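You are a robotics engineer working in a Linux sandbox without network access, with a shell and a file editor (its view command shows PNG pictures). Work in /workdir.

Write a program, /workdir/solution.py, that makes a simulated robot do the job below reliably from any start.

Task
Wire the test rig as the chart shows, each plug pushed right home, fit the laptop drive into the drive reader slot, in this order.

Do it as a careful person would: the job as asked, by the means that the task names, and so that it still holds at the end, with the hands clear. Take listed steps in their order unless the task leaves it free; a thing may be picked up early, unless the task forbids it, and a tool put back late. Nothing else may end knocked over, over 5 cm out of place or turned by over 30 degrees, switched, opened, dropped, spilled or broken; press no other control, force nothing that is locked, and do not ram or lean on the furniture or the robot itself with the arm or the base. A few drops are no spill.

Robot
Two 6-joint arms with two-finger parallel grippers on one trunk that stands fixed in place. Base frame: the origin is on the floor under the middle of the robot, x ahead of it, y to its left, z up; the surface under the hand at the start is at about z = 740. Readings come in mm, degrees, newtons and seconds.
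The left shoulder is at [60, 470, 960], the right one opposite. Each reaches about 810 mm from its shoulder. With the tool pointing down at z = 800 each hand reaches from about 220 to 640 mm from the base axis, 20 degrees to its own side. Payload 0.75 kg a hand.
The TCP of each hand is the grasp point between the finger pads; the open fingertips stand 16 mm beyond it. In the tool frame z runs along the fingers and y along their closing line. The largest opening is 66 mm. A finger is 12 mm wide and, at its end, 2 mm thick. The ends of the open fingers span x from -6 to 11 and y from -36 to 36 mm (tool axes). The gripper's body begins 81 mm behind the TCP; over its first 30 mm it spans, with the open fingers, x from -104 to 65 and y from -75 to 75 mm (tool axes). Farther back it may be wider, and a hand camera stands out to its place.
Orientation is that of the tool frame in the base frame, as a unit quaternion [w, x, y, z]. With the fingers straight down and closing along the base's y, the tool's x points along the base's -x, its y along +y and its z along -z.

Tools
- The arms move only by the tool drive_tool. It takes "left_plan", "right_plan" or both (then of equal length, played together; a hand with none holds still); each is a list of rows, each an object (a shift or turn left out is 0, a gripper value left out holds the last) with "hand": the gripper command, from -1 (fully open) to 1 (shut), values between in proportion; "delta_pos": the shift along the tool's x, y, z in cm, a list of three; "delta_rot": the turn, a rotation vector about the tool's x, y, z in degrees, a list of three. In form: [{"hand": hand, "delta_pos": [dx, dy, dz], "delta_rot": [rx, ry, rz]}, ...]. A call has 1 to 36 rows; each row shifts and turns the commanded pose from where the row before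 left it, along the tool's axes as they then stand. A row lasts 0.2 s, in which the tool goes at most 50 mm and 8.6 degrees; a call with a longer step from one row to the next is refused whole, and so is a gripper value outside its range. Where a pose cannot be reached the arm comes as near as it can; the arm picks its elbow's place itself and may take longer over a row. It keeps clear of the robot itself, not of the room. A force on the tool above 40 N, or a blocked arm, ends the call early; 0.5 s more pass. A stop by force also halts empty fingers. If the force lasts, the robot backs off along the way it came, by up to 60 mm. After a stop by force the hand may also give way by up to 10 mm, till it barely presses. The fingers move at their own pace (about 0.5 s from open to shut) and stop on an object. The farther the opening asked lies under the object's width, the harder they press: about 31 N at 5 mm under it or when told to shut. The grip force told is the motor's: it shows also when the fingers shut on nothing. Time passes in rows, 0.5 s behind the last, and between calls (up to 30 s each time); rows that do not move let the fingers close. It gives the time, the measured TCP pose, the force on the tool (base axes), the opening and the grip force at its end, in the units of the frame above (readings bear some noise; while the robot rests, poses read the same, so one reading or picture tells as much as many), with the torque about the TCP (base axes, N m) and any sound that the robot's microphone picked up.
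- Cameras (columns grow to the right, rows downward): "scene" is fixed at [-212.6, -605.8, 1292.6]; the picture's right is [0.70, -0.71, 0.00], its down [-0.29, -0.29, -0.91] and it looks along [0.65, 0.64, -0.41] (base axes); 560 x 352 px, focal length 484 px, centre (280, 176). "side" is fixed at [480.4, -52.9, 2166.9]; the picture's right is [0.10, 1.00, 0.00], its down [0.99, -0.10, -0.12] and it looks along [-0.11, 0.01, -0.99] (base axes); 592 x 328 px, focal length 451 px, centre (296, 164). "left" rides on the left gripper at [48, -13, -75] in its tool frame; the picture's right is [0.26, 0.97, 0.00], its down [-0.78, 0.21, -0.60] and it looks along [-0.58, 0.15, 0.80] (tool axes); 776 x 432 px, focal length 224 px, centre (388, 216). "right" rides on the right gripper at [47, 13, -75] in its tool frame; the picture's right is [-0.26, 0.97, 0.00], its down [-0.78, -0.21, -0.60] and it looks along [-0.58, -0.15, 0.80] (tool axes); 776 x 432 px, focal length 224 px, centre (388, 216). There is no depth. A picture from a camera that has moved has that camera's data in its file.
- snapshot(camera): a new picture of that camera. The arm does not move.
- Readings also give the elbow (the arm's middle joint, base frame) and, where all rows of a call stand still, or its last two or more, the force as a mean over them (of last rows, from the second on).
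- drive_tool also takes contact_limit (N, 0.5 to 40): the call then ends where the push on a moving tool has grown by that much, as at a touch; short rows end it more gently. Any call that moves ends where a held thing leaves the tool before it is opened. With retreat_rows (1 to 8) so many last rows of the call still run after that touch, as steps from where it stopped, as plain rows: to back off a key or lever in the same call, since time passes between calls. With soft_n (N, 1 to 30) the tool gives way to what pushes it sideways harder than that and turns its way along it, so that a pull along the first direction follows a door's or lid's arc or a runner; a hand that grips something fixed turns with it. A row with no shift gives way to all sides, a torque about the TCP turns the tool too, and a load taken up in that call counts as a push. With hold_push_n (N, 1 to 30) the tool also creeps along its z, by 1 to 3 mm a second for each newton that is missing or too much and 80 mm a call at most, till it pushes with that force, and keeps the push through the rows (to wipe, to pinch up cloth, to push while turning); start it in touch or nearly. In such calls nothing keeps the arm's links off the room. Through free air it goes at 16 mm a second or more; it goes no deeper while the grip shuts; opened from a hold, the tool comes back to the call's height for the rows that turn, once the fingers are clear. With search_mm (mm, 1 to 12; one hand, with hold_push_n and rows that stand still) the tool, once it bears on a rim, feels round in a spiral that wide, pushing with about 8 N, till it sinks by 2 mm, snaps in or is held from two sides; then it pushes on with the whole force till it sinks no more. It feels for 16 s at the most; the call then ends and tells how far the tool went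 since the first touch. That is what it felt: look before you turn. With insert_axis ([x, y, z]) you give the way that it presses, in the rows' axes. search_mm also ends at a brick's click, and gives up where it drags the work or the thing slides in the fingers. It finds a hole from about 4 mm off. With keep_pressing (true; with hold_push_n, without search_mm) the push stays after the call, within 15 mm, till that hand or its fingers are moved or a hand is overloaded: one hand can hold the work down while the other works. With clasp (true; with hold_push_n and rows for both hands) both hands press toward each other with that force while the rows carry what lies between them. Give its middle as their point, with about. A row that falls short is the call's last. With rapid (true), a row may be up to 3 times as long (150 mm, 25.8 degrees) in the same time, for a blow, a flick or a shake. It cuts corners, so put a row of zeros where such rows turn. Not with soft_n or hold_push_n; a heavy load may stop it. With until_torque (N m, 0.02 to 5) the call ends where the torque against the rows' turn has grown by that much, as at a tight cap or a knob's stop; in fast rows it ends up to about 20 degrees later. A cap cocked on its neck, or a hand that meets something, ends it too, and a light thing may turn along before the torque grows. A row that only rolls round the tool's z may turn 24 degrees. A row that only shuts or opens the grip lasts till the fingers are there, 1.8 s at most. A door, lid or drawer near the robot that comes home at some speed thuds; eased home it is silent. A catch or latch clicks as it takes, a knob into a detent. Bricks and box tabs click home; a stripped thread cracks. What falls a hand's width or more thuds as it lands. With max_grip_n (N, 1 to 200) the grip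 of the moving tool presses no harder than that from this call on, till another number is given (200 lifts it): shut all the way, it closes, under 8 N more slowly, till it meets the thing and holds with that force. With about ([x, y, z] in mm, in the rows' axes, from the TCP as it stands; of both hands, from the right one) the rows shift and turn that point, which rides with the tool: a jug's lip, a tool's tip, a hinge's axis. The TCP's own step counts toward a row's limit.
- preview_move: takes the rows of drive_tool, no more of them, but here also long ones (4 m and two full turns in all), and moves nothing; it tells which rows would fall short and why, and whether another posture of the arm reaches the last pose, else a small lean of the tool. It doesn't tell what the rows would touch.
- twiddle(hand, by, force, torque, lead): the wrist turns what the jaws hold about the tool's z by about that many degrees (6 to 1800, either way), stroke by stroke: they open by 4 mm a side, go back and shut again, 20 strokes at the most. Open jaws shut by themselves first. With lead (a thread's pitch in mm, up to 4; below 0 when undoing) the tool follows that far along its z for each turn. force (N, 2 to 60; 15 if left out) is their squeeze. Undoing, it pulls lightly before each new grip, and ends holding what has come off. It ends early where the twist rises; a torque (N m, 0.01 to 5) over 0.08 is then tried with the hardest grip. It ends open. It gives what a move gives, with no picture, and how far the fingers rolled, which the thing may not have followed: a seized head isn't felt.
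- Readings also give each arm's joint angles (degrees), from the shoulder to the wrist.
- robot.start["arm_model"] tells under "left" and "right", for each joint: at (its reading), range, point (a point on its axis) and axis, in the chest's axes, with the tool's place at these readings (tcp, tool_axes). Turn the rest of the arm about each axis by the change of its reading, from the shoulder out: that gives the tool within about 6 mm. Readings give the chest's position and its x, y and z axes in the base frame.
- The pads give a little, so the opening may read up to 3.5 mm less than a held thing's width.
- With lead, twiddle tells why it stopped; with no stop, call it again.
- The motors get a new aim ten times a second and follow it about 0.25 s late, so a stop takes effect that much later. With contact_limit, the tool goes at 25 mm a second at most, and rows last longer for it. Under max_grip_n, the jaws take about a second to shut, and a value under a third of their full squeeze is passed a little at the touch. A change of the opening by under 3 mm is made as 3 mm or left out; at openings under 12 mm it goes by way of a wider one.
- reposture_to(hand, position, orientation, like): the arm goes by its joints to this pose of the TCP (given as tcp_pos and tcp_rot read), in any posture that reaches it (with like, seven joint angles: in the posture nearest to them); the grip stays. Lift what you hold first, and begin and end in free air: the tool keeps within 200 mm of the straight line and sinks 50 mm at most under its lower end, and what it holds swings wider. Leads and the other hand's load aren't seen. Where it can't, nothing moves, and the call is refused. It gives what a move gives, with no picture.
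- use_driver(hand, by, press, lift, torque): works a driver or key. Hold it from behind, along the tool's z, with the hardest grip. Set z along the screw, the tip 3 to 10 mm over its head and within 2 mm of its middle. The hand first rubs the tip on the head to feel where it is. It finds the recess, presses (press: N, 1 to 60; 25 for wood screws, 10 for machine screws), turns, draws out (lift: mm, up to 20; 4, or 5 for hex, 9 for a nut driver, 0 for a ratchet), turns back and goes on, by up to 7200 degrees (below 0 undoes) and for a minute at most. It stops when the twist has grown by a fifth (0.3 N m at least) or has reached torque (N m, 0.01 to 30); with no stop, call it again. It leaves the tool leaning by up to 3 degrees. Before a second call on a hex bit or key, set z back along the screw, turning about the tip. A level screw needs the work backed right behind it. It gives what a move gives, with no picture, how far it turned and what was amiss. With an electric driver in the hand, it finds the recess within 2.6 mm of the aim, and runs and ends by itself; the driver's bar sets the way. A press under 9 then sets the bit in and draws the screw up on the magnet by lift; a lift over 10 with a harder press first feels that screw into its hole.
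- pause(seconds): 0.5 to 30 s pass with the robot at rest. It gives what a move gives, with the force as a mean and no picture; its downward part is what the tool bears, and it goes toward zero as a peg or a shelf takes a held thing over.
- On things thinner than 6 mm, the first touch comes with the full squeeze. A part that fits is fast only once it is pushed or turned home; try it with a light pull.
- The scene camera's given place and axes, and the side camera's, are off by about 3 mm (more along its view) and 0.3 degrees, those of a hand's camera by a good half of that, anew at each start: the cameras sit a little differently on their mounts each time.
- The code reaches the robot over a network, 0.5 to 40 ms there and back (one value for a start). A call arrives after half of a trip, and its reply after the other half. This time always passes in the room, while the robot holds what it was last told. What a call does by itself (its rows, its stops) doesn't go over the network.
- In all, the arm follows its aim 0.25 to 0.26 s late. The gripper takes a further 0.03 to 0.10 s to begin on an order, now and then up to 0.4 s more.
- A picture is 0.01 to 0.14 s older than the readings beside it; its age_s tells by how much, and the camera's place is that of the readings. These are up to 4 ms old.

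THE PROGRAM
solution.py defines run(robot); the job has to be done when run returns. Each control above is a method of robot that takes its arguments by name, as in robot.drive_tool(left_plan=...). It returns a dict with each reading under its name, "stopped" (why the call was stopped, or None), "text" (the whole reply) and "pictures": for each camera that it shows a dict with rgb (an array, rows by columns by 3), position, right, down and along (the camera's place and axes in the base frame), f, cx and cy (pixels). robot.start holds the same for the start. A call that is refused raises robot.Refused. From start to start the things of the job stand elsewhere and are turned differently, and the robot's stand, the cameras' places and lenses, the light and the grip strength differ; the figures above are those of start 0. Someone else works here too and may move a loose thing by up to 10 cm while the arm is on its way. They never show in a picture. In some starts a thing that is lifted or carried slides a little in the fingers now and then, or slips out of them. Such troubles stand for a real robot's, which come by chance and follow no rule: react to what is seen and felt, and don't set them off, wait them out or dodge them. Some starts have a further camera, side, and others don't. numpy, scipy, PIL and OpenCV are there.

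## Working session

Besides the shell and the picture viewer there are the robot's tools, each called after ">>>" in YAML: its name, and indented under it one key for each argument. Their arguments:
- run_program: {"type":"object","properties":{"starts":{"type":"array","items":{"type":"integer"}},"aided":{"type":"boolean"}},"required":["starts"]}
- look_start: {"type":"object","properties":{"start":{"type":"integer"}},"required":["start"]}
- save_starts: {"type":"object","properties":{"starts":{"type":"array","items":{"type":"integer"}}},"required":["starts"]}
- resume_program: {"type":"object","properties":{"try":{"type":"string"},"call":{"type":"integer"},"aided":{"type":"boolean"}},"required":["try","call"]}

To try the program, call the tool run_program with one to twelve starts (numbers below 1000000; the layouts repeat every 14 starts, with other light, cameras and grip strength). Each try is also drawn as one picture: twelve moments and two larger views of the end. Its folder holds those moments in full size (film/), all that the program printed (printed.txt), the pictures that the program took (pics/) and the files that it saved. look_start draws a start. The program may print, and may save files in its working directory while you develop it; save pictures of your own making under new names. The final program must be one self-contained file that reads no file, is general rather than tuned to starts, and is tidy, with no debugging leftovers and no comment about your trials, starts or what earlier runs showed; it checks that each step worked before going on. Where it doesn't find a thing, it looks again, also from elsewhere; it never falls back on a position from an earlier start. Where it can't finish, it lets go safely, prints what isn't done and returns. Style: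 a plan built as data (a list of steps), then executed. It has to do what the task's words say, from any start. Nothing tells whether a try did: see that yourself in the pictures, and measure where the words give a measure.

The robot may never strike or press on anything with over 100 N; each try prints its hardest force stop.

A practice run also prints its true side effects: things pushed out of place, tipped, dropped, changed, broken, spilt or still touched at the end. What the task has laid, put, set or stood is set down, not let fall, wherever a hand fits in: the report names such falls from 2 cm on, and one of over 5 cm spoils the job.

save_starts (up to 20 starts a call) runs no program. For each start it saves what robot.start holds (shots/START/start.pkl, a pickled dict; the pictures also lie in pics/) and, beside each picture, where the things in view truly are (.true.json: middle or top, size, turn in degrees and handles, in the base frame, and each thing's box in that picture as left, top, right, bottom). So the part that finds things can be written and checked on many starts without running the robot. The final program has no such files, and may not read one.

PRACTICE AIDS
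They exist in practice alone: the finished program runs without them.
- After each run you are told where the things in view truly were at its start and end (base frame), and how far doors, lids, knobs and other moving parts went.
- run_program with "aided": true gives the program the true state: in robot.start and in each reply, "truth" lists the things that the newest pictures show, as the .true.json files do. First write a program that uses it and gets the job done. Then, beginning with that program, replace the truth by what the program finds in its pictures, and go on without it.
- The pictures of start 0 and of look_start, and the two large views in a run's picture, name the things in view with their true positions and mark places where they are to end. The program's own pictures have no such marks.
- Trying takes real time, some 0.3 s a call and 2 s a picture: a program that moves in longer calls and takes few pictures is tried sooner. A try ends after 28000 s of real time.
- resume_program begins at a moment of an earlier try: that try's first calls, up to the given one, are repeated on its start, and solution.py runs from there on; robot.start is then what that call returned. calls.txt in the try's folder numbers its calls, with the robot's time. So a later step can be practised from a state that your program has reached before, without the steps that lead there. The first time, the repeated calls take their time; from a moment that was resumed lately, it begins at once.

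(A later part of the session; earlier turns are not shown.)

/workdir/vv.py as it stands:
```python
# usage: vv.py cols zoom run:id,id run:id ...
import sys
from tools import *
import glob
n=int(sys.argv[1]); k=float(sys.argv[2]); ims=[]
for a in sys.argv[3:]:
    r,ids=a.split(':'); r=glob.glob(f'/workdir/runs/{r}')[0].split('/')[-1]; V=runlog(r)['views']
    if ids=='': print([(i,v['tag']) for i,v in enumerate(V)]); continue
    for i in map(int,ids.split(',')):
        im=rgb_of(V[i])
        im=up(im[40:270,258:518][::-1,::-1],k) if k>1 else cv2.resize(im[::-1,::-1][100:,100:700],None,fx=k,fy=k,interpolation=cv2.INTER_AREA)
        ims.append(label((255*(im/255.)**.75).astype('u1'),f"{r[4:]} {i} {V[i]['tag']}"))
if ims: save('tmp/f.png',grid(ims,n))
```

View /workdir/tmp/f.png

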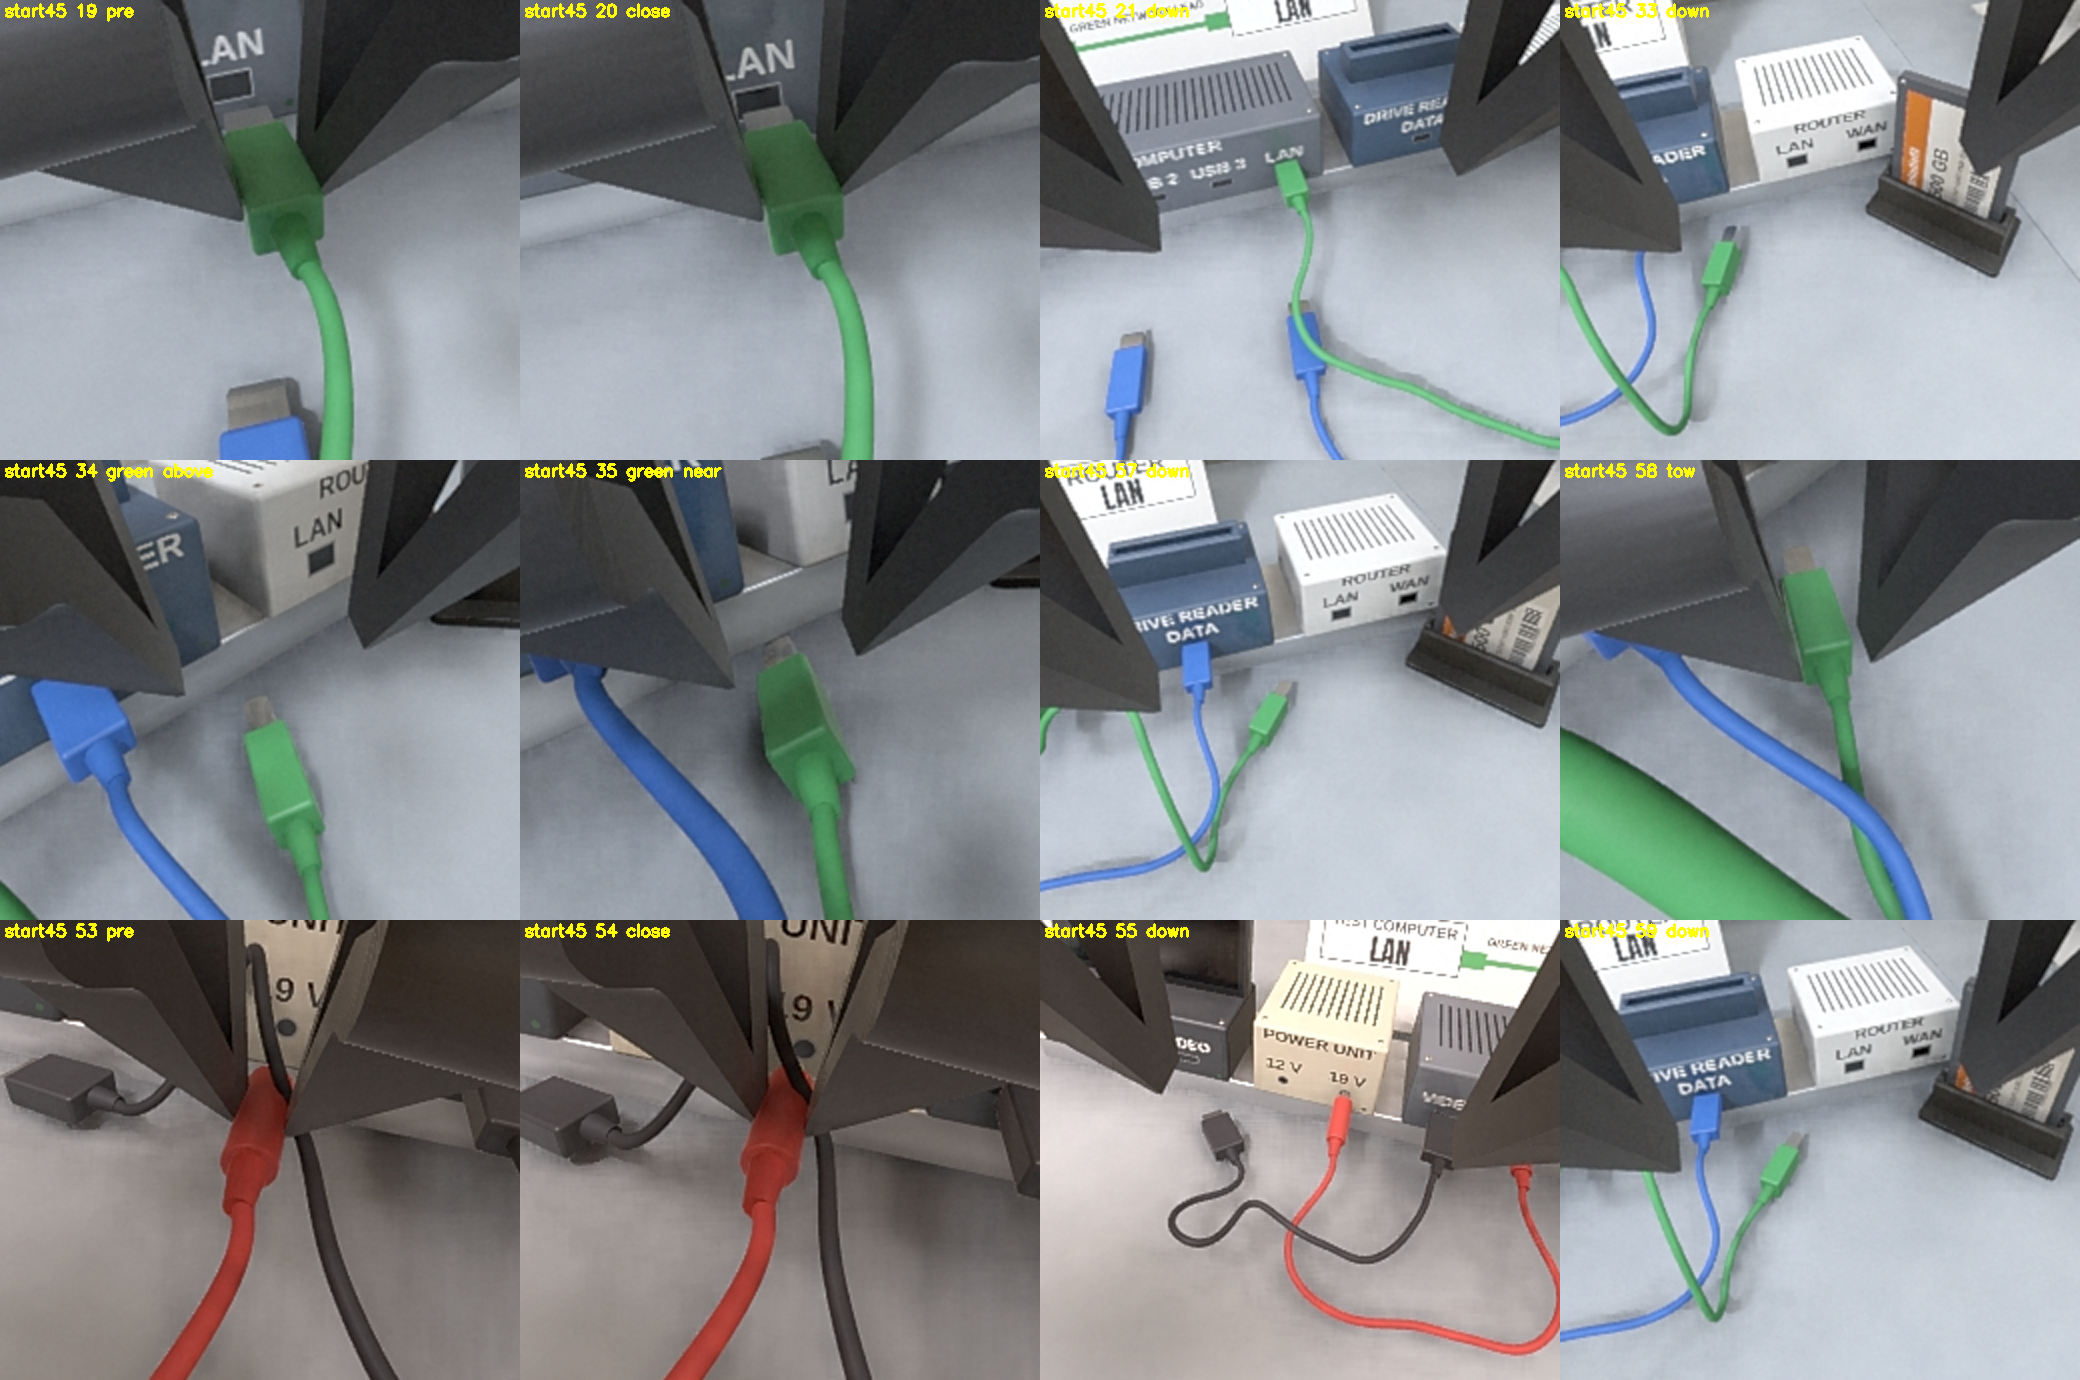

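```bash
cd /workdir && python sm.py 023_start45 -a | cut -c1-150 | sed -n 10,26p; python vv.py 3 1 023_start45:13,21,24,25,27,30,31,33,57
```

```text
  at [96.0,0.0] [-2.1,0.7,0.5] [0.2,1.3,-0.2] [1.8,-0.4,0.9] 2.9/9 3.4/18 4.7/17 8.0/15 9.6/30 10.9/27 11.8/26 13.6/22 snap
== blue 0 [-82.0,109.4] -5 t=132 hazard [0.7,0.7] view 21
 grasp right cost -0.1 [-16.1,0.0,14.0] 25 48
 above [-0.6,-0.2,0.4,0.7,-0.0,-0.2] 0.88
 near [-1.0,-0.0,-0.0,-1.6,0.5,-0.8] 0.83
 down [-1.1,0.4,-0.1,0.6,-0.4,0.2] grip 14.8
 draw out 40
  hold 1.00 [1.5,-0.1,-0.3,-0.0,-0.0,-0.5]   hold 1.00 [-0.6,0.0,0.1,-0.2,0.2,-0.1] 
  at [0.0,0.0] [-2.1,-0.2,0.2] [0.1,0.1,-0.9] [0.7,0.5,-0.1] 1.6/16 3.4/15 4.8/26 5.7/27 9.6/23 snap
== blue 138 [-84.0,157.5] 49 t=178 hazard [0.1,0.1] view 27
 grasp right cost 0.0 [-16.1,0.0,14.0] 25 48
 above [-0.4,0.2,0.3,-0.8,0.1,0.1] 1.00
 near [-0.7,0.5,0.3,-0.1,0.1,0.4] 0.92
 down [-0.4,0.0,-0.4,-1.2,0.5,0.1] grip 14.8
 draw out 40
  hold 1.00 [0.3,-0.3,-0.0,-0.1,0.8,-0.2]   hold 1.00 [-0.1,-0.2,0.2,-0.0,-0.3,-0.4] 
  at [138.0,0.0] [-1.5,-0.6,-0.5] [-0.0,0.2,-0.5] [0.3,0.6,0.2] 1.5/21 3.0/25 4.5/27 5.4/30 6.0/36 10.0/36 snap
```

View /workdir/tmp/f.png

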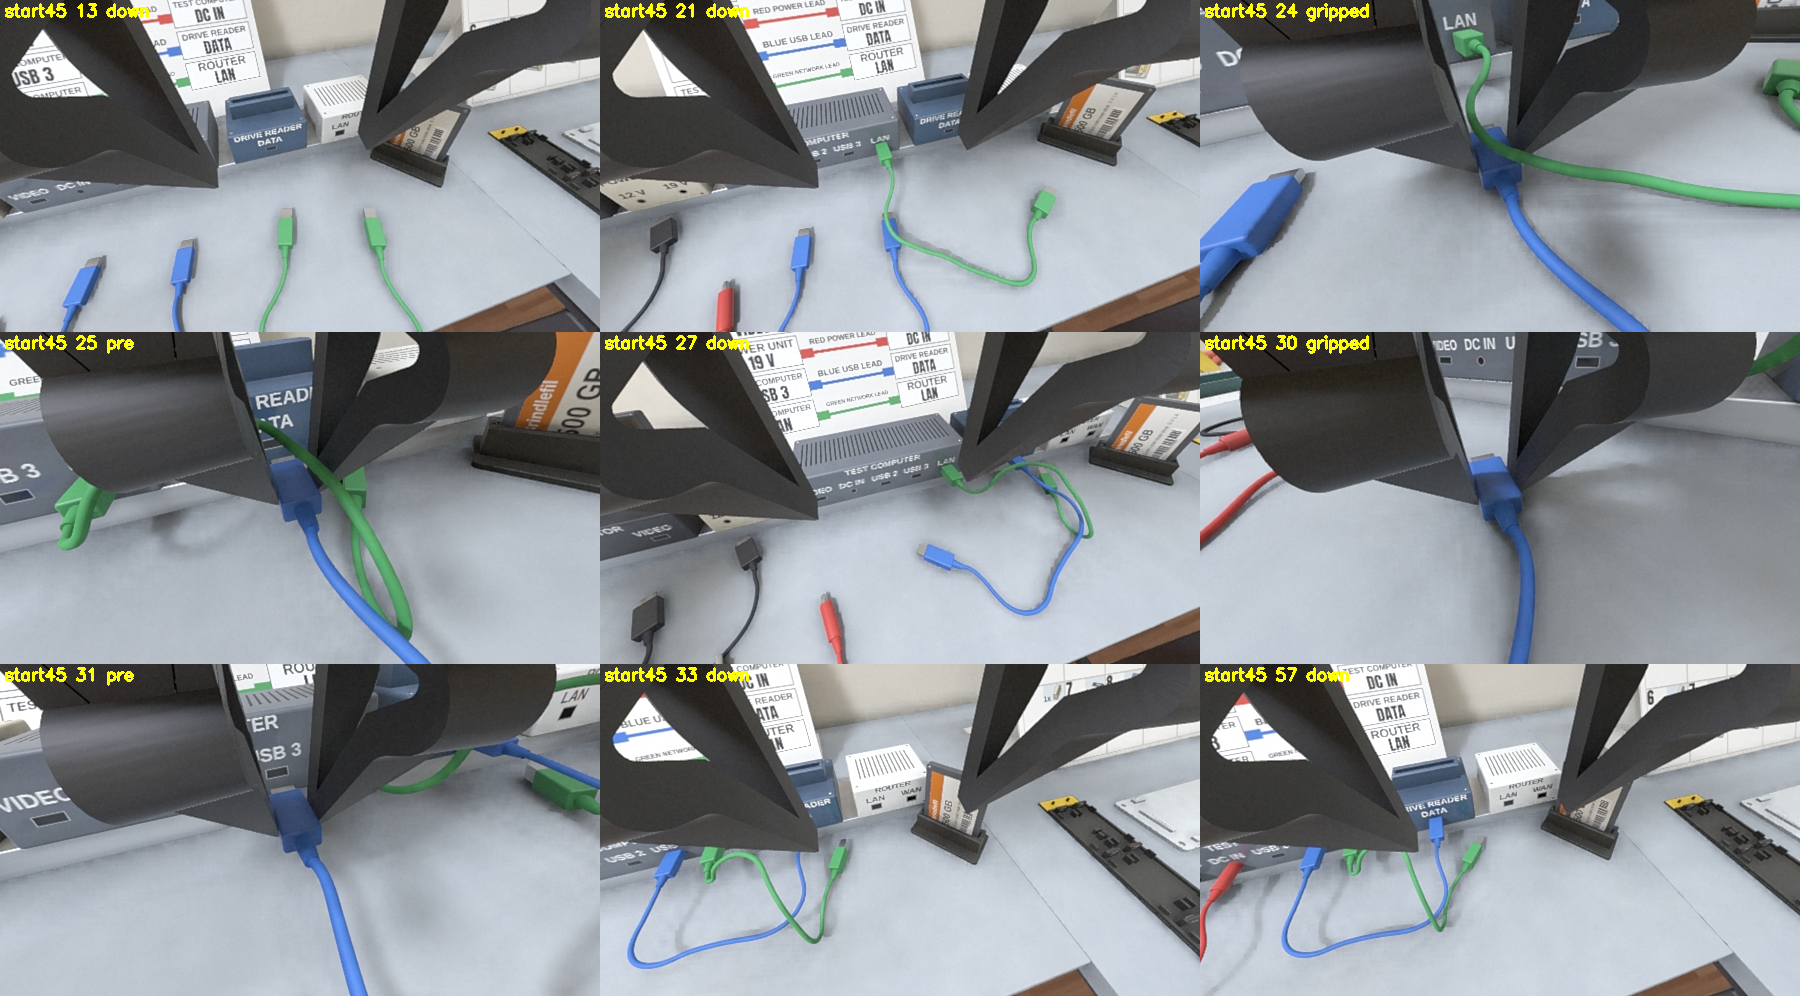

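```bash
cd /workdir && wc -l src/* && cat src/f_job.py
```

```text
  192 src/a_base.py
  164 src/b_rig.py
  278 src/c_arm.py
  145 src/d_plug.py
   37 src/e_drive.py
  719 src/f_job.py
   60 src/ink.txt
    7 src/t_resume.txt
   32 src/x_dbg.txt
   40 src/y_dbg.txt
 1674 total
# ------------------------------------------------------------------------------------------------ the job

CHART = {"black": [("monitor", "VIDEO"), ("test computer", "VIDEO")],
         "red": [("power unit", "19 V"), ("test computer", "DC IN")],
         "blue": [("test computer", "USB 3"), ("drive reader", "DATA")],
         "green": [("test computer", "LAN"), ("router", "LAN")]}
COLOUR = {name: colour for colour, names in CHART.items() for name in names}
TWIN = {name: twin for names in CHART.values() for name, twin in (names, names[::-1])}
HAND_BODY = np.array([point for xs, ys, zs in (((-15, 20), range(-75, 76, 10), (-81, -100)),
                                               ((35, 65), (-35, 0, 35), (-68, -110)),
                                               ((-104, -70), (-20, 20), (-106,)))
                      for point in itertools.product(xs, ys, zs)], float)
CARRY_Z = 65.0
DRIVE_HOLD = Pose(hand_axes(0, 90), [0, 0, 40])
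PLUG_OFFSETS = [(0, 0, 0), (0, 0, 0), (0, 0, -1.4), (0, 0, 1.2), (0, 1, -0.7), (0, -1, -0.7)]
DRIVE_OFFSETS = [(0, 0, 0), (0, 0, 0), (-1.5, 0, 0), (1.5, 0, 0), (0, -2, 0), (0, 2, 0), (0, 0, 0)]
PUSHES = [(6, 0, 0), (10, 0, 0), (14, 0, 0), (18, 0, 0),
          *((push, *rock) for push in (22, 25) for rock in ((0, 0), (3, 0), (-3, 0), (0, 3), (0, -3))), (30, 0, 0)]

Grasp = namedtuple("Grasp", "arm hold")


@dataclass
class Held:
    """What a hand holds: a plug, or else the drive."""

    arm: Arm
    plug: Plug | None
    hold: Pose  # the tool in the thing's frame, as it was meant to grip
    pose: Pose  # the thing in the tool's frame, as it was last measured
    opening: float

    @property
    def now(self):
        return self.arm.tool @ self.pose


def socket_pose(name):
    return Pose(p=[0, SOCKETS[name].y, SOCKET_Z])


def plug_hold(plug, lean, depth):
    """The tool's pose in a plug's frame: the fingertips so far behind its front, and just off the bench."""
    axes = hand_axes(lean)
    middle, heel = axes @ [np.mean(TIP_X), 0, TIP_Z], axes @ [TIP_X[1], 0, TIP_Z]
    return Pose(axes, [-depth - middle[0], 0, 1.2 - plug.height / 2 - heel[2]])


def overview(y):
    return Pose(hand_axes(15), [-140, y, 190])


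def trailing(pose, handle, shift):
    """Where a plug ends up when its cable is taken at a point and towed by this shift."""
    length, front = norm(pose.p - handle), pose.p
    for point in np.linspace(handle, handle + shift, 8):
        front = point + length * unit(front - point)
    return Pose(turn(EZ * heading(front - handle - shift)), front)


def hazard(name, lying, wired):
    """How badly a loose plug is covered by the leads that hang from these sockets.

    A lead that is wired at both ends counts most: if it is caught and lifted, it pulls its own plugs out.
    """
    x, y, _ = PLUGS[COLOUR[name]].middle(lying)
    if TWIN[name] in wired:
        y = np.clip(y, SOCKETS[TWIN[name]].y - 160, SOCKETS[TWIN[name]].y + 160)
    total = 0.0
    for other in wired:
        closed = TWIN[other] in wired
        beneath = np.exp(-((y - SOCKETS[other].y) / 30) ** 2) * np.interp(x, [-140, -75, -50], [0.7, 1, 5])
        total += beneath * (1 + 3 * closed) + 4 * (closed and SOCKETS[other].y < y < SOCKETS[TWIN[other]].y)
    return total


class Job:
    """The robot at the rig, with what it knows of the plugs and the drive."""

    def __init__(self, robot):
        self.robot, self.fronts = robot, Fronts()
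        self.left, self.right = Arm(robot, "left"), Arm(robot, "right")
        self.at_work = set()
        self.loose = {colour: [] for colour in CHART}
        self.wired = set()
        self.attempts = Counter()
        self.missed = {}
        self.bench = None
        self.drive = None
        self.fitted = False
        self.holding = None

    # ------------------------------------------------------------------------------------------ getting about

    def move(self, arm, *targets, **options):
        arm.go(*targets, **options)
        if arm.stopped:
            raise Trouble(arm.stopped)

    def look(self, arm, tag=""):
        arm.robot.tag = tag  # dbg
        return arm.look(self.fronts)

    def rise(self, arm, height):
        """The way up from where the tool is, a little away from the fronts."""
        tool = arm.tool
        return [tool.moved([-8, 0, height - tool.p[2]])] if tool.p[2] < height - 5 else []

    def travel(self, arm, target, **options):
        """Take an empty hand to a pose, over the top of everything, after the other has made room."""
        for other in self.at_work - {arm}:
            self.park(other)
        self.at_work.add(arm)
        height = 135.0 if min(arm.tool.p[1], target.p[1]) < -90 else 85.0
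        over = [target.moved(EZ * (height - target.p[2]))] if target.p[2] < height - 5 else []
        self.move(arm, *self.rise(arm, height), *over, target, **options)

    def park(self, arm):
        self.move(arm, *self.rise(arm, 140), Pose(hand_axes(35), [-130, arm.middle + arm.sign * 330, 230]))
        self.at_work.discard(arm)

    def nearest_arm(self, y):
        return self.left if y > self.left.middle else self.right

    def clearance(self, tool, opening):
        """How far the hand stays from the devices, the wired plugs and the drive."""
        fingers = np.linspace(FINGER[0][:2], FINGER[0][3:5], 12).reshape(-1, 3)
        fingers = np.vstack([fingers, *FINGER[1:]]) + EY * opening / 2
        points = tool(np.vstack([fingers, fingers * [1, -1, 1], HAND_BODY]))
        boxes = [(Pose(), (0, device.right, 0), (90, device.left, device.top)) for device in DEVICES.values()]
        boxes.append((Pose(), (42, DEVICES["monitor"].right - 5, 0), (90, DEVICES["monitor"].left + 5, 150)))
        for name in self.wired:
            half = PLUGS[COLOUR[name]].width / 2
            boxes.append((socket_pose(name), (-42, -half, -SOCKET_Z), (0, half, 6)))
        if self.drive:
            boxes.append((self.drive, -DRIVE_SIZE / 2 - 8, DRIVE_SIZE / 2 + 5))
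            boxes.append((self.drive, (-27, -48, -55), (27, 48, -26)))
        return min(np.maximum(low - frame.inv(points), frame.inv(points) - high).max(1).min()
                   for frame, low, high in boxes)

    def carry(self, *places, **options):
        """Take the held thing through these poses of its own."""
        held = self.holding
        held.arm.go(*(place @ held.pose.inv for place in places), **options)
        self.check_grip()
        if held.arm.stopped:
            raise Trouble(held.arm.stopped)

    def check_grip(self):
        if self.holding.arm.opening < self.holding.opening - 2:
            self.holding = None
            raise Trouble("it slipped out of the fingers")

    def release(self):
        """Open the fingers and take the hand up and back."""
        held, self.holding = self.holding, None
        held.arm.open_to(held.opening + (12 if held.plug else 24))
        ways = ([-8, 0, 25], [-20, 0, 55]) if held.plug else ([0, 0, 45], [-20, 0, 65])
        self.move(held.arm, *(held.arm.tool.moved(way) for way in ways))

    # ------------------------------------------------------------------------------------------------ looking

    def calibrate(self):
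        """Let each arm measure its camera against its fingers, and itself against the fronts."""
        for arm in (self.left, self.right):
            self.move(arm, Pose(hand_axes(72), [-110, arm.middle + arm.sign * 230, 330]), opening=66)
        for arm in (self.right, self.left):
            for lean in (64, 80, 56):
                if arm.find_fingers():
                    break
                self.move(arm, Pose(hand_axes(lean), arm.tool.p))
            for lean, y, z in ((50, 230, 130), (40, 160, 150), (50, 290, 150), (45, 200, 110)):
                self.travel(arm, Pose(hand_axes(lean), [-80, arm.middle + arm.sign * y, z]))
                if self.look(arm, "cal").located:
                    break
            else:
                raise Trouble("the devices' fronts were not found")
            self.travel(arm, Pose(hand_axes(35), [-80, arm.middle + arm.sign * 100, 90]))
            self.look(arm, "cal")

    def look_down(self, y, arm):
        """Look at the bench around this y and note the loose plugs there. Gives their poses."""
        arm = arm if arm.reaches(overview(y)) else self.nearest_arm(y)
        self.travel(arm, overview(y), opening=66)
        self.bench = view = self.look(arm, "down")
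        seen = []
        for colour, plug in PLUGS.items():
            sockets = [SOCKETS[name].y for name in CHART[colour]]
            low, high = max(y - 160, min(sockets) - 200), min(y + 160, max(sockets) + 260)
            wired = [view.project(plug.middle(socket_pose(name))) for name in self.wired.intersection(CHART[colour])]
            if len(wired) < 2 and low < high:
                fresh = [level(pose, plug.height / 2) for pose in plug.find(view) if low < pose.p[1] < high
                         and all(norm(view.project(plug.middle(pose)) - pixel) > 14 for pixel in wired)]
                stale = [old for old in self.loose[colour] if all(norm(old.p - new.p) > 25 for new in fresh)]
                self.loose[colour] = (fresh + sorted(stale, key=lambda old: -abs(old.p[1] - y)))[:2 - len(wired)]
                seen += fresh
        return seen

    def survey(self):
        """Look along the bench for all the plugs and the drive."""
        for y in (500, 400, 290, 170, 50, -70):
            self.look_down(y, self.nearest_arm(y))
        log("survey", {COLOUR[n] + str(SOCKETS[n].y): r1(p.p[:2], 0) + [round(heading(p.R[:, 0]))] for n, p in self.pairing().items()})  # dbg
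        self.seek_drive()

    def pairing(self):
        """For each open socket, where its plug lies; for one that has not been seen, where to look first."""
        pairs = {}
        for colour, names in CHART.items():
            names = [name for name in names if name not in self.wired]
            poses = self.loose[colour] + [socket_pose(name).moved([-100, 0, 0]) for name in names]
            pairs.update(zip(names, sorted(poses[:len(names)], key=lambda pose: -pose.p[1])))
        return pairs

    def next_plug(self):
        """The socket and plug to go on with, so that the fewest plugs have to be fetched from under a lead."""
        pairs = self.pairing()

        @cache
        def cost(name, wired):
            after = wired | {name}
            return hazard(name, pairs[name], wired) + min((cost(n, after) for n in pairs if n not in after), default=0)

        name = min(pairs, key=lambda name: cost(name, frozenset(self.wired)) + 0.4 * self.attempts[name]
                   + 0.05 * (self.nearest_arm(SOCKETS[name].y) not in self.at_work))
        self.cost = hazard(name, pairs[name], self.wired), cost(name, frozenset(self.wired))  # dbg
        return name, pairs[name]

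    def seek_plug(self):
        """Look where the next plug should lie, then ever farther aside. Gives its socket and its pose."""
        for aside in (0, 20, -60, 70, -140, 140, -230, 230):
            name, lying = self.next_plug()
            seen = self.look_down(np.clip(lying.p[1] + aside, -150, 560), self.nearest_arm(SOCKETS[name].y))
            name, lying = self.next_plug()
            if lying in seen:
                return name, lying
        self.attempts[name] += 3
        raise Trouble(f"a {COLOUR[name]} plug was not found")

    # ------------------------------------------------------------------------------------------ taking a plug

    def choose_grasp(self, name, lying, goal):
        """The arm and hold that reach the plug and its goal with the most room, or None."""
        plug, options = PLUGS[COLOUR[name]], []
        for arm, lean, depth in itertools.product((self.left, self.right), (25, 15, 35, 6), (13, 10, 17)):
            hold = plug_hold(plug, lean, depth)
            room = min(self.clearance(place @ hold, plug.width + 9) for place in (lying, goal))
            cost = abs(lean - 24) / 10 + abs(depth - 13) / 4 + 1.5 * max(3 - room, 0)
            if room > -1:
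                options.append((cost - arm.sign * (goal.p[1] - arm.middle) / 1000, Grasp(arm, hold)))
        for bend, (cost, (arm, hold)) in itertools.product((48, 36), sorted(options, key=lambda option: option[0])):
            if all(arm.reaches((place @ hold).moved(EZ * up), least)
                   for place, least in ((lying, bend), (goal, 48)) for up in (0, 50)):
                log(" grasp", arm.side, "cost %.1f" % cost, r1(hold.p), round(np.degrees(np.arcsin(hold.R[0, 2]))), bend)  # dbg
                return Grasp(arm, hold)
        return None

    def close_on(self, arm, target, least, most):
        """Lower the open fingers to a pose and shut them. Tells whether they hold something of a width in this range."""
        self.move(arm, target.moved(EZ * 3), pace=5)
        if arm.tool.p[2] > target.p[2] + 8:
            log(" landed", r1(arm.tool.minus(target)))  # dbg
            return False
        arm.settle(target.p, care=(0.4, 0.6, 1), within=0.7, tries=3)
        log(" down", r1(arm.tool.minus(target)), end="")  # dbg
        if arm.tool.p[2] > target.p[2] + 4.5:
            return False
        arm.open_to(0)
        log(" grip", arm.opening, end="")  # dbg
        return least < arm.opening < most

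    def pick_plug(self, name, lying, arm, hold):
        """Grip a plug. The fingers come down shut and then spread, to push cables aside."""
        plug = PLUGS[COLOUR[name]]

        def grip_pose(seen):
            """The tool's pose for the plug, tilted as that is if there is room."""
            tools = plug.resting(seen) @ hold, level(seen, lying.p[2]) @ hold
            return max(tools, key=lambda tool: min(self.clearance(tool, plug.width + 9), 2))

        self.missed[name] = lying
        self.travel(arm, (lying @ hold).moved([-5, 0, 50]), opening=plug.width + 25)
        above = self.look(arm, COLOUR[name] + " above")
        sight = max((plug.measure(above, lying, (3, 3, up, 3, 4 * up, 4)) for up in (0.5, 2.0)),
                    key=lambda sight: round(sight.quality, 1))
        log(" above", r1((lying.inv @ sight.pose).minus(Pose())), "%.2f" % sight.quality)  # dbg
        if sight.quality < 0.6:
            raise Trouble(f"a {COLOUR[name]} plug is not where it was")
        arm.open_to(0)
        self.move(arm, grip_pose(sight.pose).moved(EZ * (plug.height + 3)), pace=10)
        arm.open_to(plug.width + 13)
        sight = plug.measure(self.look(arm, COLOUR[name] + " near"), sight.pose, (2, 2, 0.5, 3, 2, 4))
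        log(" near", r1((lying.inv @ sight.pose).minus(Pose())), "%.2f" % sight.quality)  # dbg
        if sight.quality < 0.5:
            raise Trouble(f"a {COLOUR[name]} plug has moved")
        if not self.close_on(arm, grip_pose(sight.pose), plug.width - 2.2, plug.width + 0.6):
< truncated lines 309-446 >
....inv
        pitch = turn_of((held.hold @ held.pose).R)[1]
        if not -32 < pitch < 17 or self.clearance(home, plug.width) < -1 or not arm.reaches(home, 40):
            raise Trouble("a plug has slid too far in the fingers")
        self.carry(aim.moved([-40 - plug.nose, 0, 6]), aim.moved([-24 - plug.nose, 0, 2]))
        if not self.check_hold("pre"):
            return False
        for x in (-14, -9, -5, -2, 1.5):
            nose = held.pose(EX * plug.nose)
            arm.shift(aim([x, 0, 0.1 * max(-x - 5, 0)]) - arm.tool(nose), nose, (0.3, 1, 1), free=x < 0)
            if x == -9 and not self.check_hold("close"):
                return False
            if x == -2: log("\n  at", r1(aim.p[1:] - [round(aim.p[1] / 1e9), 38]), r1(arm.tool(nose) - aim.p), r1(turn_of((arm.tool @ held.pose).R)), end="")  # dbg
        log(" >", r1(arm.tool(nose) - aim.p), end="")  # dbg
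        return True

    def push_home(self, aim):
        """Press the lined-up plug ever harder, rocking it if it binds. Tells whether it snapped home."""
        arm, plug = self.holding.arm, self.holding.plug
        nose, depths = self.holding.pose(EX * plug.nose), []
        for push in PUSHES:
            arm.press(np.array(push, float), nose)
            depths.append(arm.tool(nose)[0])
            home = "snap" in str(arm.reply.get("heard")) and depths[-1] > plug.nose - 4
            log("", push[0], r1(arm.tool(nose) - aim.p), round(norm(arm.force)), arm.reply.get("heard") or "", "STOP" if arm.stopped else "", end="")  # dbg
            on_rim = push[0] >= 14 and depths[-1] < 4 and depths[-1] - depths[0] < 0.15 * push[0] - 1.5
            if home or on_rim or arm.stopped:
                break
        log()  # dbg
        arm.press(EX * 0.1, nose)
        self.check_grip()
        if not home:
            self.carry(aim.moved([-20 - plug.nose, 0, 0]), pace=4)
        return home

    def plug_in(self, name):
        """Put the held plug into this socket and let go of it."""
        for offset in PLUG_OFFSETS:
            aim = socket_pose(name).moved(offset)
            if not any(self.line_up(aim) for _ in range(5)):
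                raise Trouble(f"a {COLOUR[name]} plug does not sit still in the fingers")
            if self.push_home(aim):
                self.wired.add(name)
                return self.release()
        raise Trouble(f"a {COLOUR[name]} plug would not go in")

    def wire_next(self):
        """Put one more plug into the socket that the chart names."""
        if len(self.wired) == len(COLOUR):
            return
        for _ in range(4):
            name, lying = self.seek_plug()
            log("==", COLOUR[name], SOCKETS[name].y, r1(lying.p[:2]), round(heading(lying.R[:, 0])), "t=%d" % self.robot.t, "hazard", r1(self.cost), "view", len(LOG["views"]) - 1)  # dbg
            self.attempts[name] += 1
            if name in self.missed and norm(self.missed[name].p - lying.p) < 20:
                self.tow_clear(name, lying)
            elif grasp := self.choose_grasp(name, lying, socket_pose(name)):
                self.pick_plug(name, lying, *grasp)
                self.draw_out()
                self.bring_over(socket_pose(name).moved(-EX * 65))
                return self.plug_in(name)
            elif not self.hand_over(name, lying):
                self.tow_clear(name, lying)
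        raise Trouble(f"no arm gets a {COLOUR[name]} plug to its socket")

    def plug_at(self, name):
        """The pose of the plug in this socket, or None. Unless it is seen to be home, it is viewed from three sides."""
        plug, socket, sights = PLUGS[COLOUR[name]], socket_pose(name), []
        arm = self.nearest_arm(socket.p[1])
        guesses = [swung(socket, EX * plug.nose / 2, -EX * out, (0, pitch, yaw))
                   for out in (0, 7) for pitch, yaw in ((0, 0), (0, 12), (0, -12), (-12, 0))]
        for lean, x, aside in ((10, -45, 0), (0, -35, 25 * arm.sign), (15, -70, 50 * arm.sign)):
            self.travel(arm, Pose(hand_axes(lean), socket.p + [x, aside, 100]), opening=66)
            view = self.look(arm, "check " + COLOUR[name])
            view.free &= view.on_plane(np.moveaxis(np.indices(view.free.shape)[::-1], 0, 2), 0, 0.0)[..., 2] < 12
            measure = partial(plug.measure, view, spread=(3, 0.7, 0.7, 1, 2, 1.5))
            sight = measure(socket)
            log("check", COLOUR[name], socket.p[1], r1(sight.pose.minus(socket)), "%.2f" % sight.quality, view.located)  # dbg
            if sight.quality > 0.5 and plug.is_home(sight.pose, socket):
                return sight.pose
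            sights.append(best_sight(measure, guesses, 0.8))
            log(" wide", r1(sights[-1].pose.minus(socket)), "%.2f" % sights[-1].quality)  # dbg
        pose, quality = max(sights, key=lambda sight: sight.quality)
        return pose if quality > 0.55 else None

    def reseat(self, name, pose):
        """Draw out a plug that is not right home, and put it in again."""
        self.wired.discard(name)
        lying = level(pose, SOCKET_Z)
        log("== reseat", COLOUR[name], SOCKETS[name].y)  # dbg
        grasp = self.choose_grasp(name, lying, socket_pose(name))
        self.attempts[name] += 1
        if not grasp:
            raise Trouble(f"a loose {COLOUR[name]} plug is out of reach")
        self.pick_plug(name, lying, *grasp)
        self.carry(self.holding.now.moved(-EX * 25), pace=4)
        self.plug_in(name)

    def check_wiring(self):
        """Look at every socket, and mend what has come loose, until all plugs are home."""
        for _ in range(4):
            poses = {name: self.plug_at(name) for name in sorted(COLOUR, key=lambda name: -SOCKETS[name].y)}
            self.wired = {name for name in poses if poses[name]}
            askew = [name for name in self.wired if not PLUGS[COLOUR[name]].is_home(poses[name], socket_pose(name))]
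            if len(self.wired) == len(COLOUR) and not askew:
                return
            for name in askew:
                self.reseat(name, poses[name])
            while len(self.wired) < len(COLOUR):
                self.wire_next()
        raise Trouble("plugs keep coming loose")

    # ---------------------------------------------------------------------------------------------- the drive

    def seek_drive(self):
        """Find the drive, standing in its holder."""
        for x, y, yaw in ((-150, -160, -15), (-160, -100, -35), (-140, -240, 0), (-120, -40, -50), (-190, -200, -10)):
            self.travel(self.right, Pose(hand_axes(15, yaw), [x, y, 200]), opening=66)
            sight = find_drive(self.look(self.right, "drive seek"), STANDING_Z, np.arange(-210, 40, 3.0),
                               np.arange(-340, -50, 3.0), range(-110, 61, 10))
            if sight:
                self.drive = level(sight.pose, STANDING_Z)
                return
        raise Trouble("the drive was not found")

    def watch_slot(self):
        """Bring the left camera to where it sees the label of a drive in or over the slot."""
        places = [Pose(hand_axes(48, heading(SEATED.p - [-100, y, 0])), [-100, y, 150]) for y in range(100, 221, 20)]
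        self.at_work.add(self.left)
        self.move(self.left, *self.rise(self.left, 140), next(filter(self.left.reaches, places), places[-1]), opening=66)

    def drive_in_slot(self):
        """The pose of the drive, if the left camera sees it upright in the slot."""
        view = self.look(self.left, "drive in slot")
        sight = best_sight(lambda guess: measure_drive(view, guess, (0.5, 3, 3, 3, 0.7, 0.7), lowest=-20),
                           (SEATED.moved(EZ * up) for up in (0, 8, 16)), 0.8)
        log(" in slot", r1(sight.pose.minus(SEATED)), "%.2f" % sight.quality, view.located)  # dbg
        return sight.pose if sight.quality > 0.7 else None

    def pick_drive(self):
        """Grip the drive by its top edge and lift it clear."""
        arm = self.right
        for place, spread in ((Pose(hand_axes(10, 45), [-45, 5, 100]), (3, 3, 0.5, 0.7, 0.7, 3)),
                              (DRIVE_HOLD.moved(EZ * 45), (1.5, 1.5, 0.4, 0.5, 0.5, 1.5))):
            self.move(arm, self.drive @ place, opening=40)
            sight = measure_drive(self.look(arm, "drive above"), self.drive, spread, lowest=-15)
            log(" drive", r1((self.drive.inv @ sight.pose).minus(Pose())), "%.2f" % sight.quality)  # dbg
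            if sight.quality < 0.55:
                raise Trouble("the drive is not where it was")
            self.drive = level(sight.pose, self.drive.p[2])
        self.move(arm, self.drive @ DRIVE_HOLD, pace=8)
        arm.settle((self.drive @ DRIVE_HOLD).p)
        arm.open_to(0)
        log(" grip", arm.opening)  # dbg
        if not -2.5 < arm.opening - DRIVE_SIZE[0] < 0.6:
            raise Trouble("the fingers did not close on the drive")
        _, along, up = (DRIVE_HOLD @ arm.tool.inv @ self.drive).p
        self.holding = Held(arm, None, DRIVE_HOLD, DRIVE_HOLD.inv @ Pose(p=[0, along, up]), arm.opening)
        self.carry(self.drive.moved(EZ * 35), pace=6)
        self.carry(level(self.drive, SEATED.p[2] + SLOT_DEPTH + 30))

    def check_drive_hold(self):
        """Measure the held drive with the left camera. Tells whether it sits in the fingers as it was thought to."""
        self.check_grip()
        held, expected, view = self.holding, self.holding.now, self.look(self.left, "drive held")
        guesses = (swung(expected, held.pose.inv(EZ * 8), -EZ * down, EX * roll)
                   for down in (0, 10) for roll in (0, 12, -12, 25, -25))
        sight = best_sight(lambda guess: measure_drive(view, guess, (0.3, 4, 4, 5, 0.3, 0.3)), guesses, 0.8)
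        log(" held", r1((expected.inv @ sight.pose).minus(Pose())), "%.2f" % sight.quality, view.located)  # dbg
        if sight.quality > 0.6:
            held.pose = held.arm.tool.inv @ sight.pose
        return norm(held.now(DRIVE_FOOT) - expected(DRIVE_FOOT)) < 1.5

    def lower_drive(self, rest):
        """Lower the held drive from just over a slot to its floor. Tells whether it got there."""
        arm, foot = self.holding.arm, self.holding.pose(DRIVE_FOOT)
        for z in (SLOT_DEPTH + 7, SLOT_DEPTH + 3, SLOT_DEPTH - 3, SLOT_DEPTH - 10, 2):
            arm.shift(rest(DRIVE_FOOT + EZ * z) - arm.tool(foot), foot, (1, 1, 0.3), free=z > SLOT_DEPTH)
            log("", r1(arm.tool(foot) - rest(DRIVE_FOOT)), end="")  # dbg
            if arm.stopped or z < SLOT_DEPTH and self.holding.now.p[2] > rest.p[2] + z + 7:
                return False
        for force in (8, 16, 0.1):
            arm.press(-EZ * force, foot)
            log("", force, r1(arm.tool(foot) - rest(DRIVE_FOOT)), arm.reply.get("heard") or "", end="")  # dbg
        self.check_grip()
        return self.holding.now.p[2] < rest.p[2] + 6

    def insert_drive(self):
        """Put the held drive into the reader's slot and let go of it."""
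        self.carry(SEATED.moved(EZ * (SLOT_DEPTH + 30)))
        self.check_drive_hold()
        for offset in DRIVE_OFFSETS:
            aim = SEATED.moved(offset)
            for _ in range(4):
                self.carry(aim.moved(EZ * (SLOT_DEPTH + 20)), aim.moved(EZ * (SLOT_DEPTH + 12)))
                if self.check_drive_hold():
                    break
            if self.lower_drive(aim):
                return self.release()
            self.carry(self.holding.now.moved(EZ * 25), pace=6)
        raise Trouble("the drive would not go into the slot")

    def fit_drive(self):
        """Take the drive from where it stands and push it down into the reader's slot, until it is seen seated."""
        for _ in range(4):
            self.watch_slot()
            self.drive = self.drive_in_slot()
            self.fitted = bool(self.drive) and self.drive.p[2] < SEATED.p[2] + 2.5
            if self.fitted:
                return
            if not self.drive:
                self.seek_drive()
                self.watch_slot()
            self.pick_drive()
            self.insert_drive()
        raise Trouble("the drive does not stay seated")

    # ------------------------------------------------------------------------------------------- after trouble

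    def put_back(self):
        """Set down what is held: a plug on the bench, the drive where it was taken from."""
        if self.holding.plug:
            ys = self.holding.now.p[1] + self.holding.arm.sign * np.array([0, 15, 30])
            return self.lay_down(self.barest(self.holding.plug, ys))
        height = SEATED.p[2] + SLOT_DEPTH + 30
        self.carry(self.holding.now.moved(EZ * (height - self.holding.now.p[2])), level(self.drive, height))
        self.carry(self.drive.moved(EZ * (SLOT_DEPTH + 14)))
        self.lower_drive(self.drive)
        self.release()

    def let_go(self):
        """Set down what is held, open the fingers and take the hands up."""
        if self.holding:
            with suppress(Trouble, self.robot.Refused):
                self.put_back()
        self.holding = None
        for arm in self.at_work:
            with suppress(Trouble, self.robot.Refused):
                arm.open_to(max(arm.opening + 8, 20))
                arm.go(arm.tool.moved([-10, 0, max(100 - arm.tool.p[2], 30)]))

    def clear_hands(self):
        for arm in list(self.at_work):
            self.park(arm)

    def undone(self):
        wiring = [f"the {COLOUR[name]} lead in the {name[0]}'s {name[1]} socket" for name in COLOUR if name not in self.wired]
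        return wiring + ["the drive in the reader's slot"] * (not self.fitted)


# ----------------------------------------------------------------------------------------------- the plan

Step = namedtuple("Step", "aim action tries vital")


def make_plan(job):
    """The steps of the job, in their order. What a step that is not vital leaves undone, a later one makes up for."""
    return [Step("the arms' calibration", job.calibrate, 2, True),
            Step("the survey of the bench", job.survey, 2, False),
            *(Step(f"plug {count + 1} of {len(COLOUR)}", job.wire_next, 4, False) for count in range(len(COLOUR))),
            Step("the check of the wiring", job.check_wiring, 5, True),
            Step("the fitting of the drive", job.fit_drive, 4, True)]


def execute(job, plan):
    """Do the steps in turn, trying again after trouble, until a vital one fails."""
    for step in plan:
        for _ in range(step.tries):
            try:
                step.action()
                break
            except (Trouble, job.robot.Refused) as trouble:
                print(f"Trouble with {step.aim}: {trouble}")
                job.let_go()
        else:
            if step.vital:
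                return print("Not done:", step.aim)


def run(robot):
    job = Job(robot)
    execute(job, make_plan(job))
    execute(job, [Step("the hands' retreat", job.clear_hands, 2, True)])
    for part in job.undone():
        print("Not done:", part)
    log("wired", len(job.wired), "t", robot.t)  # dbg
```

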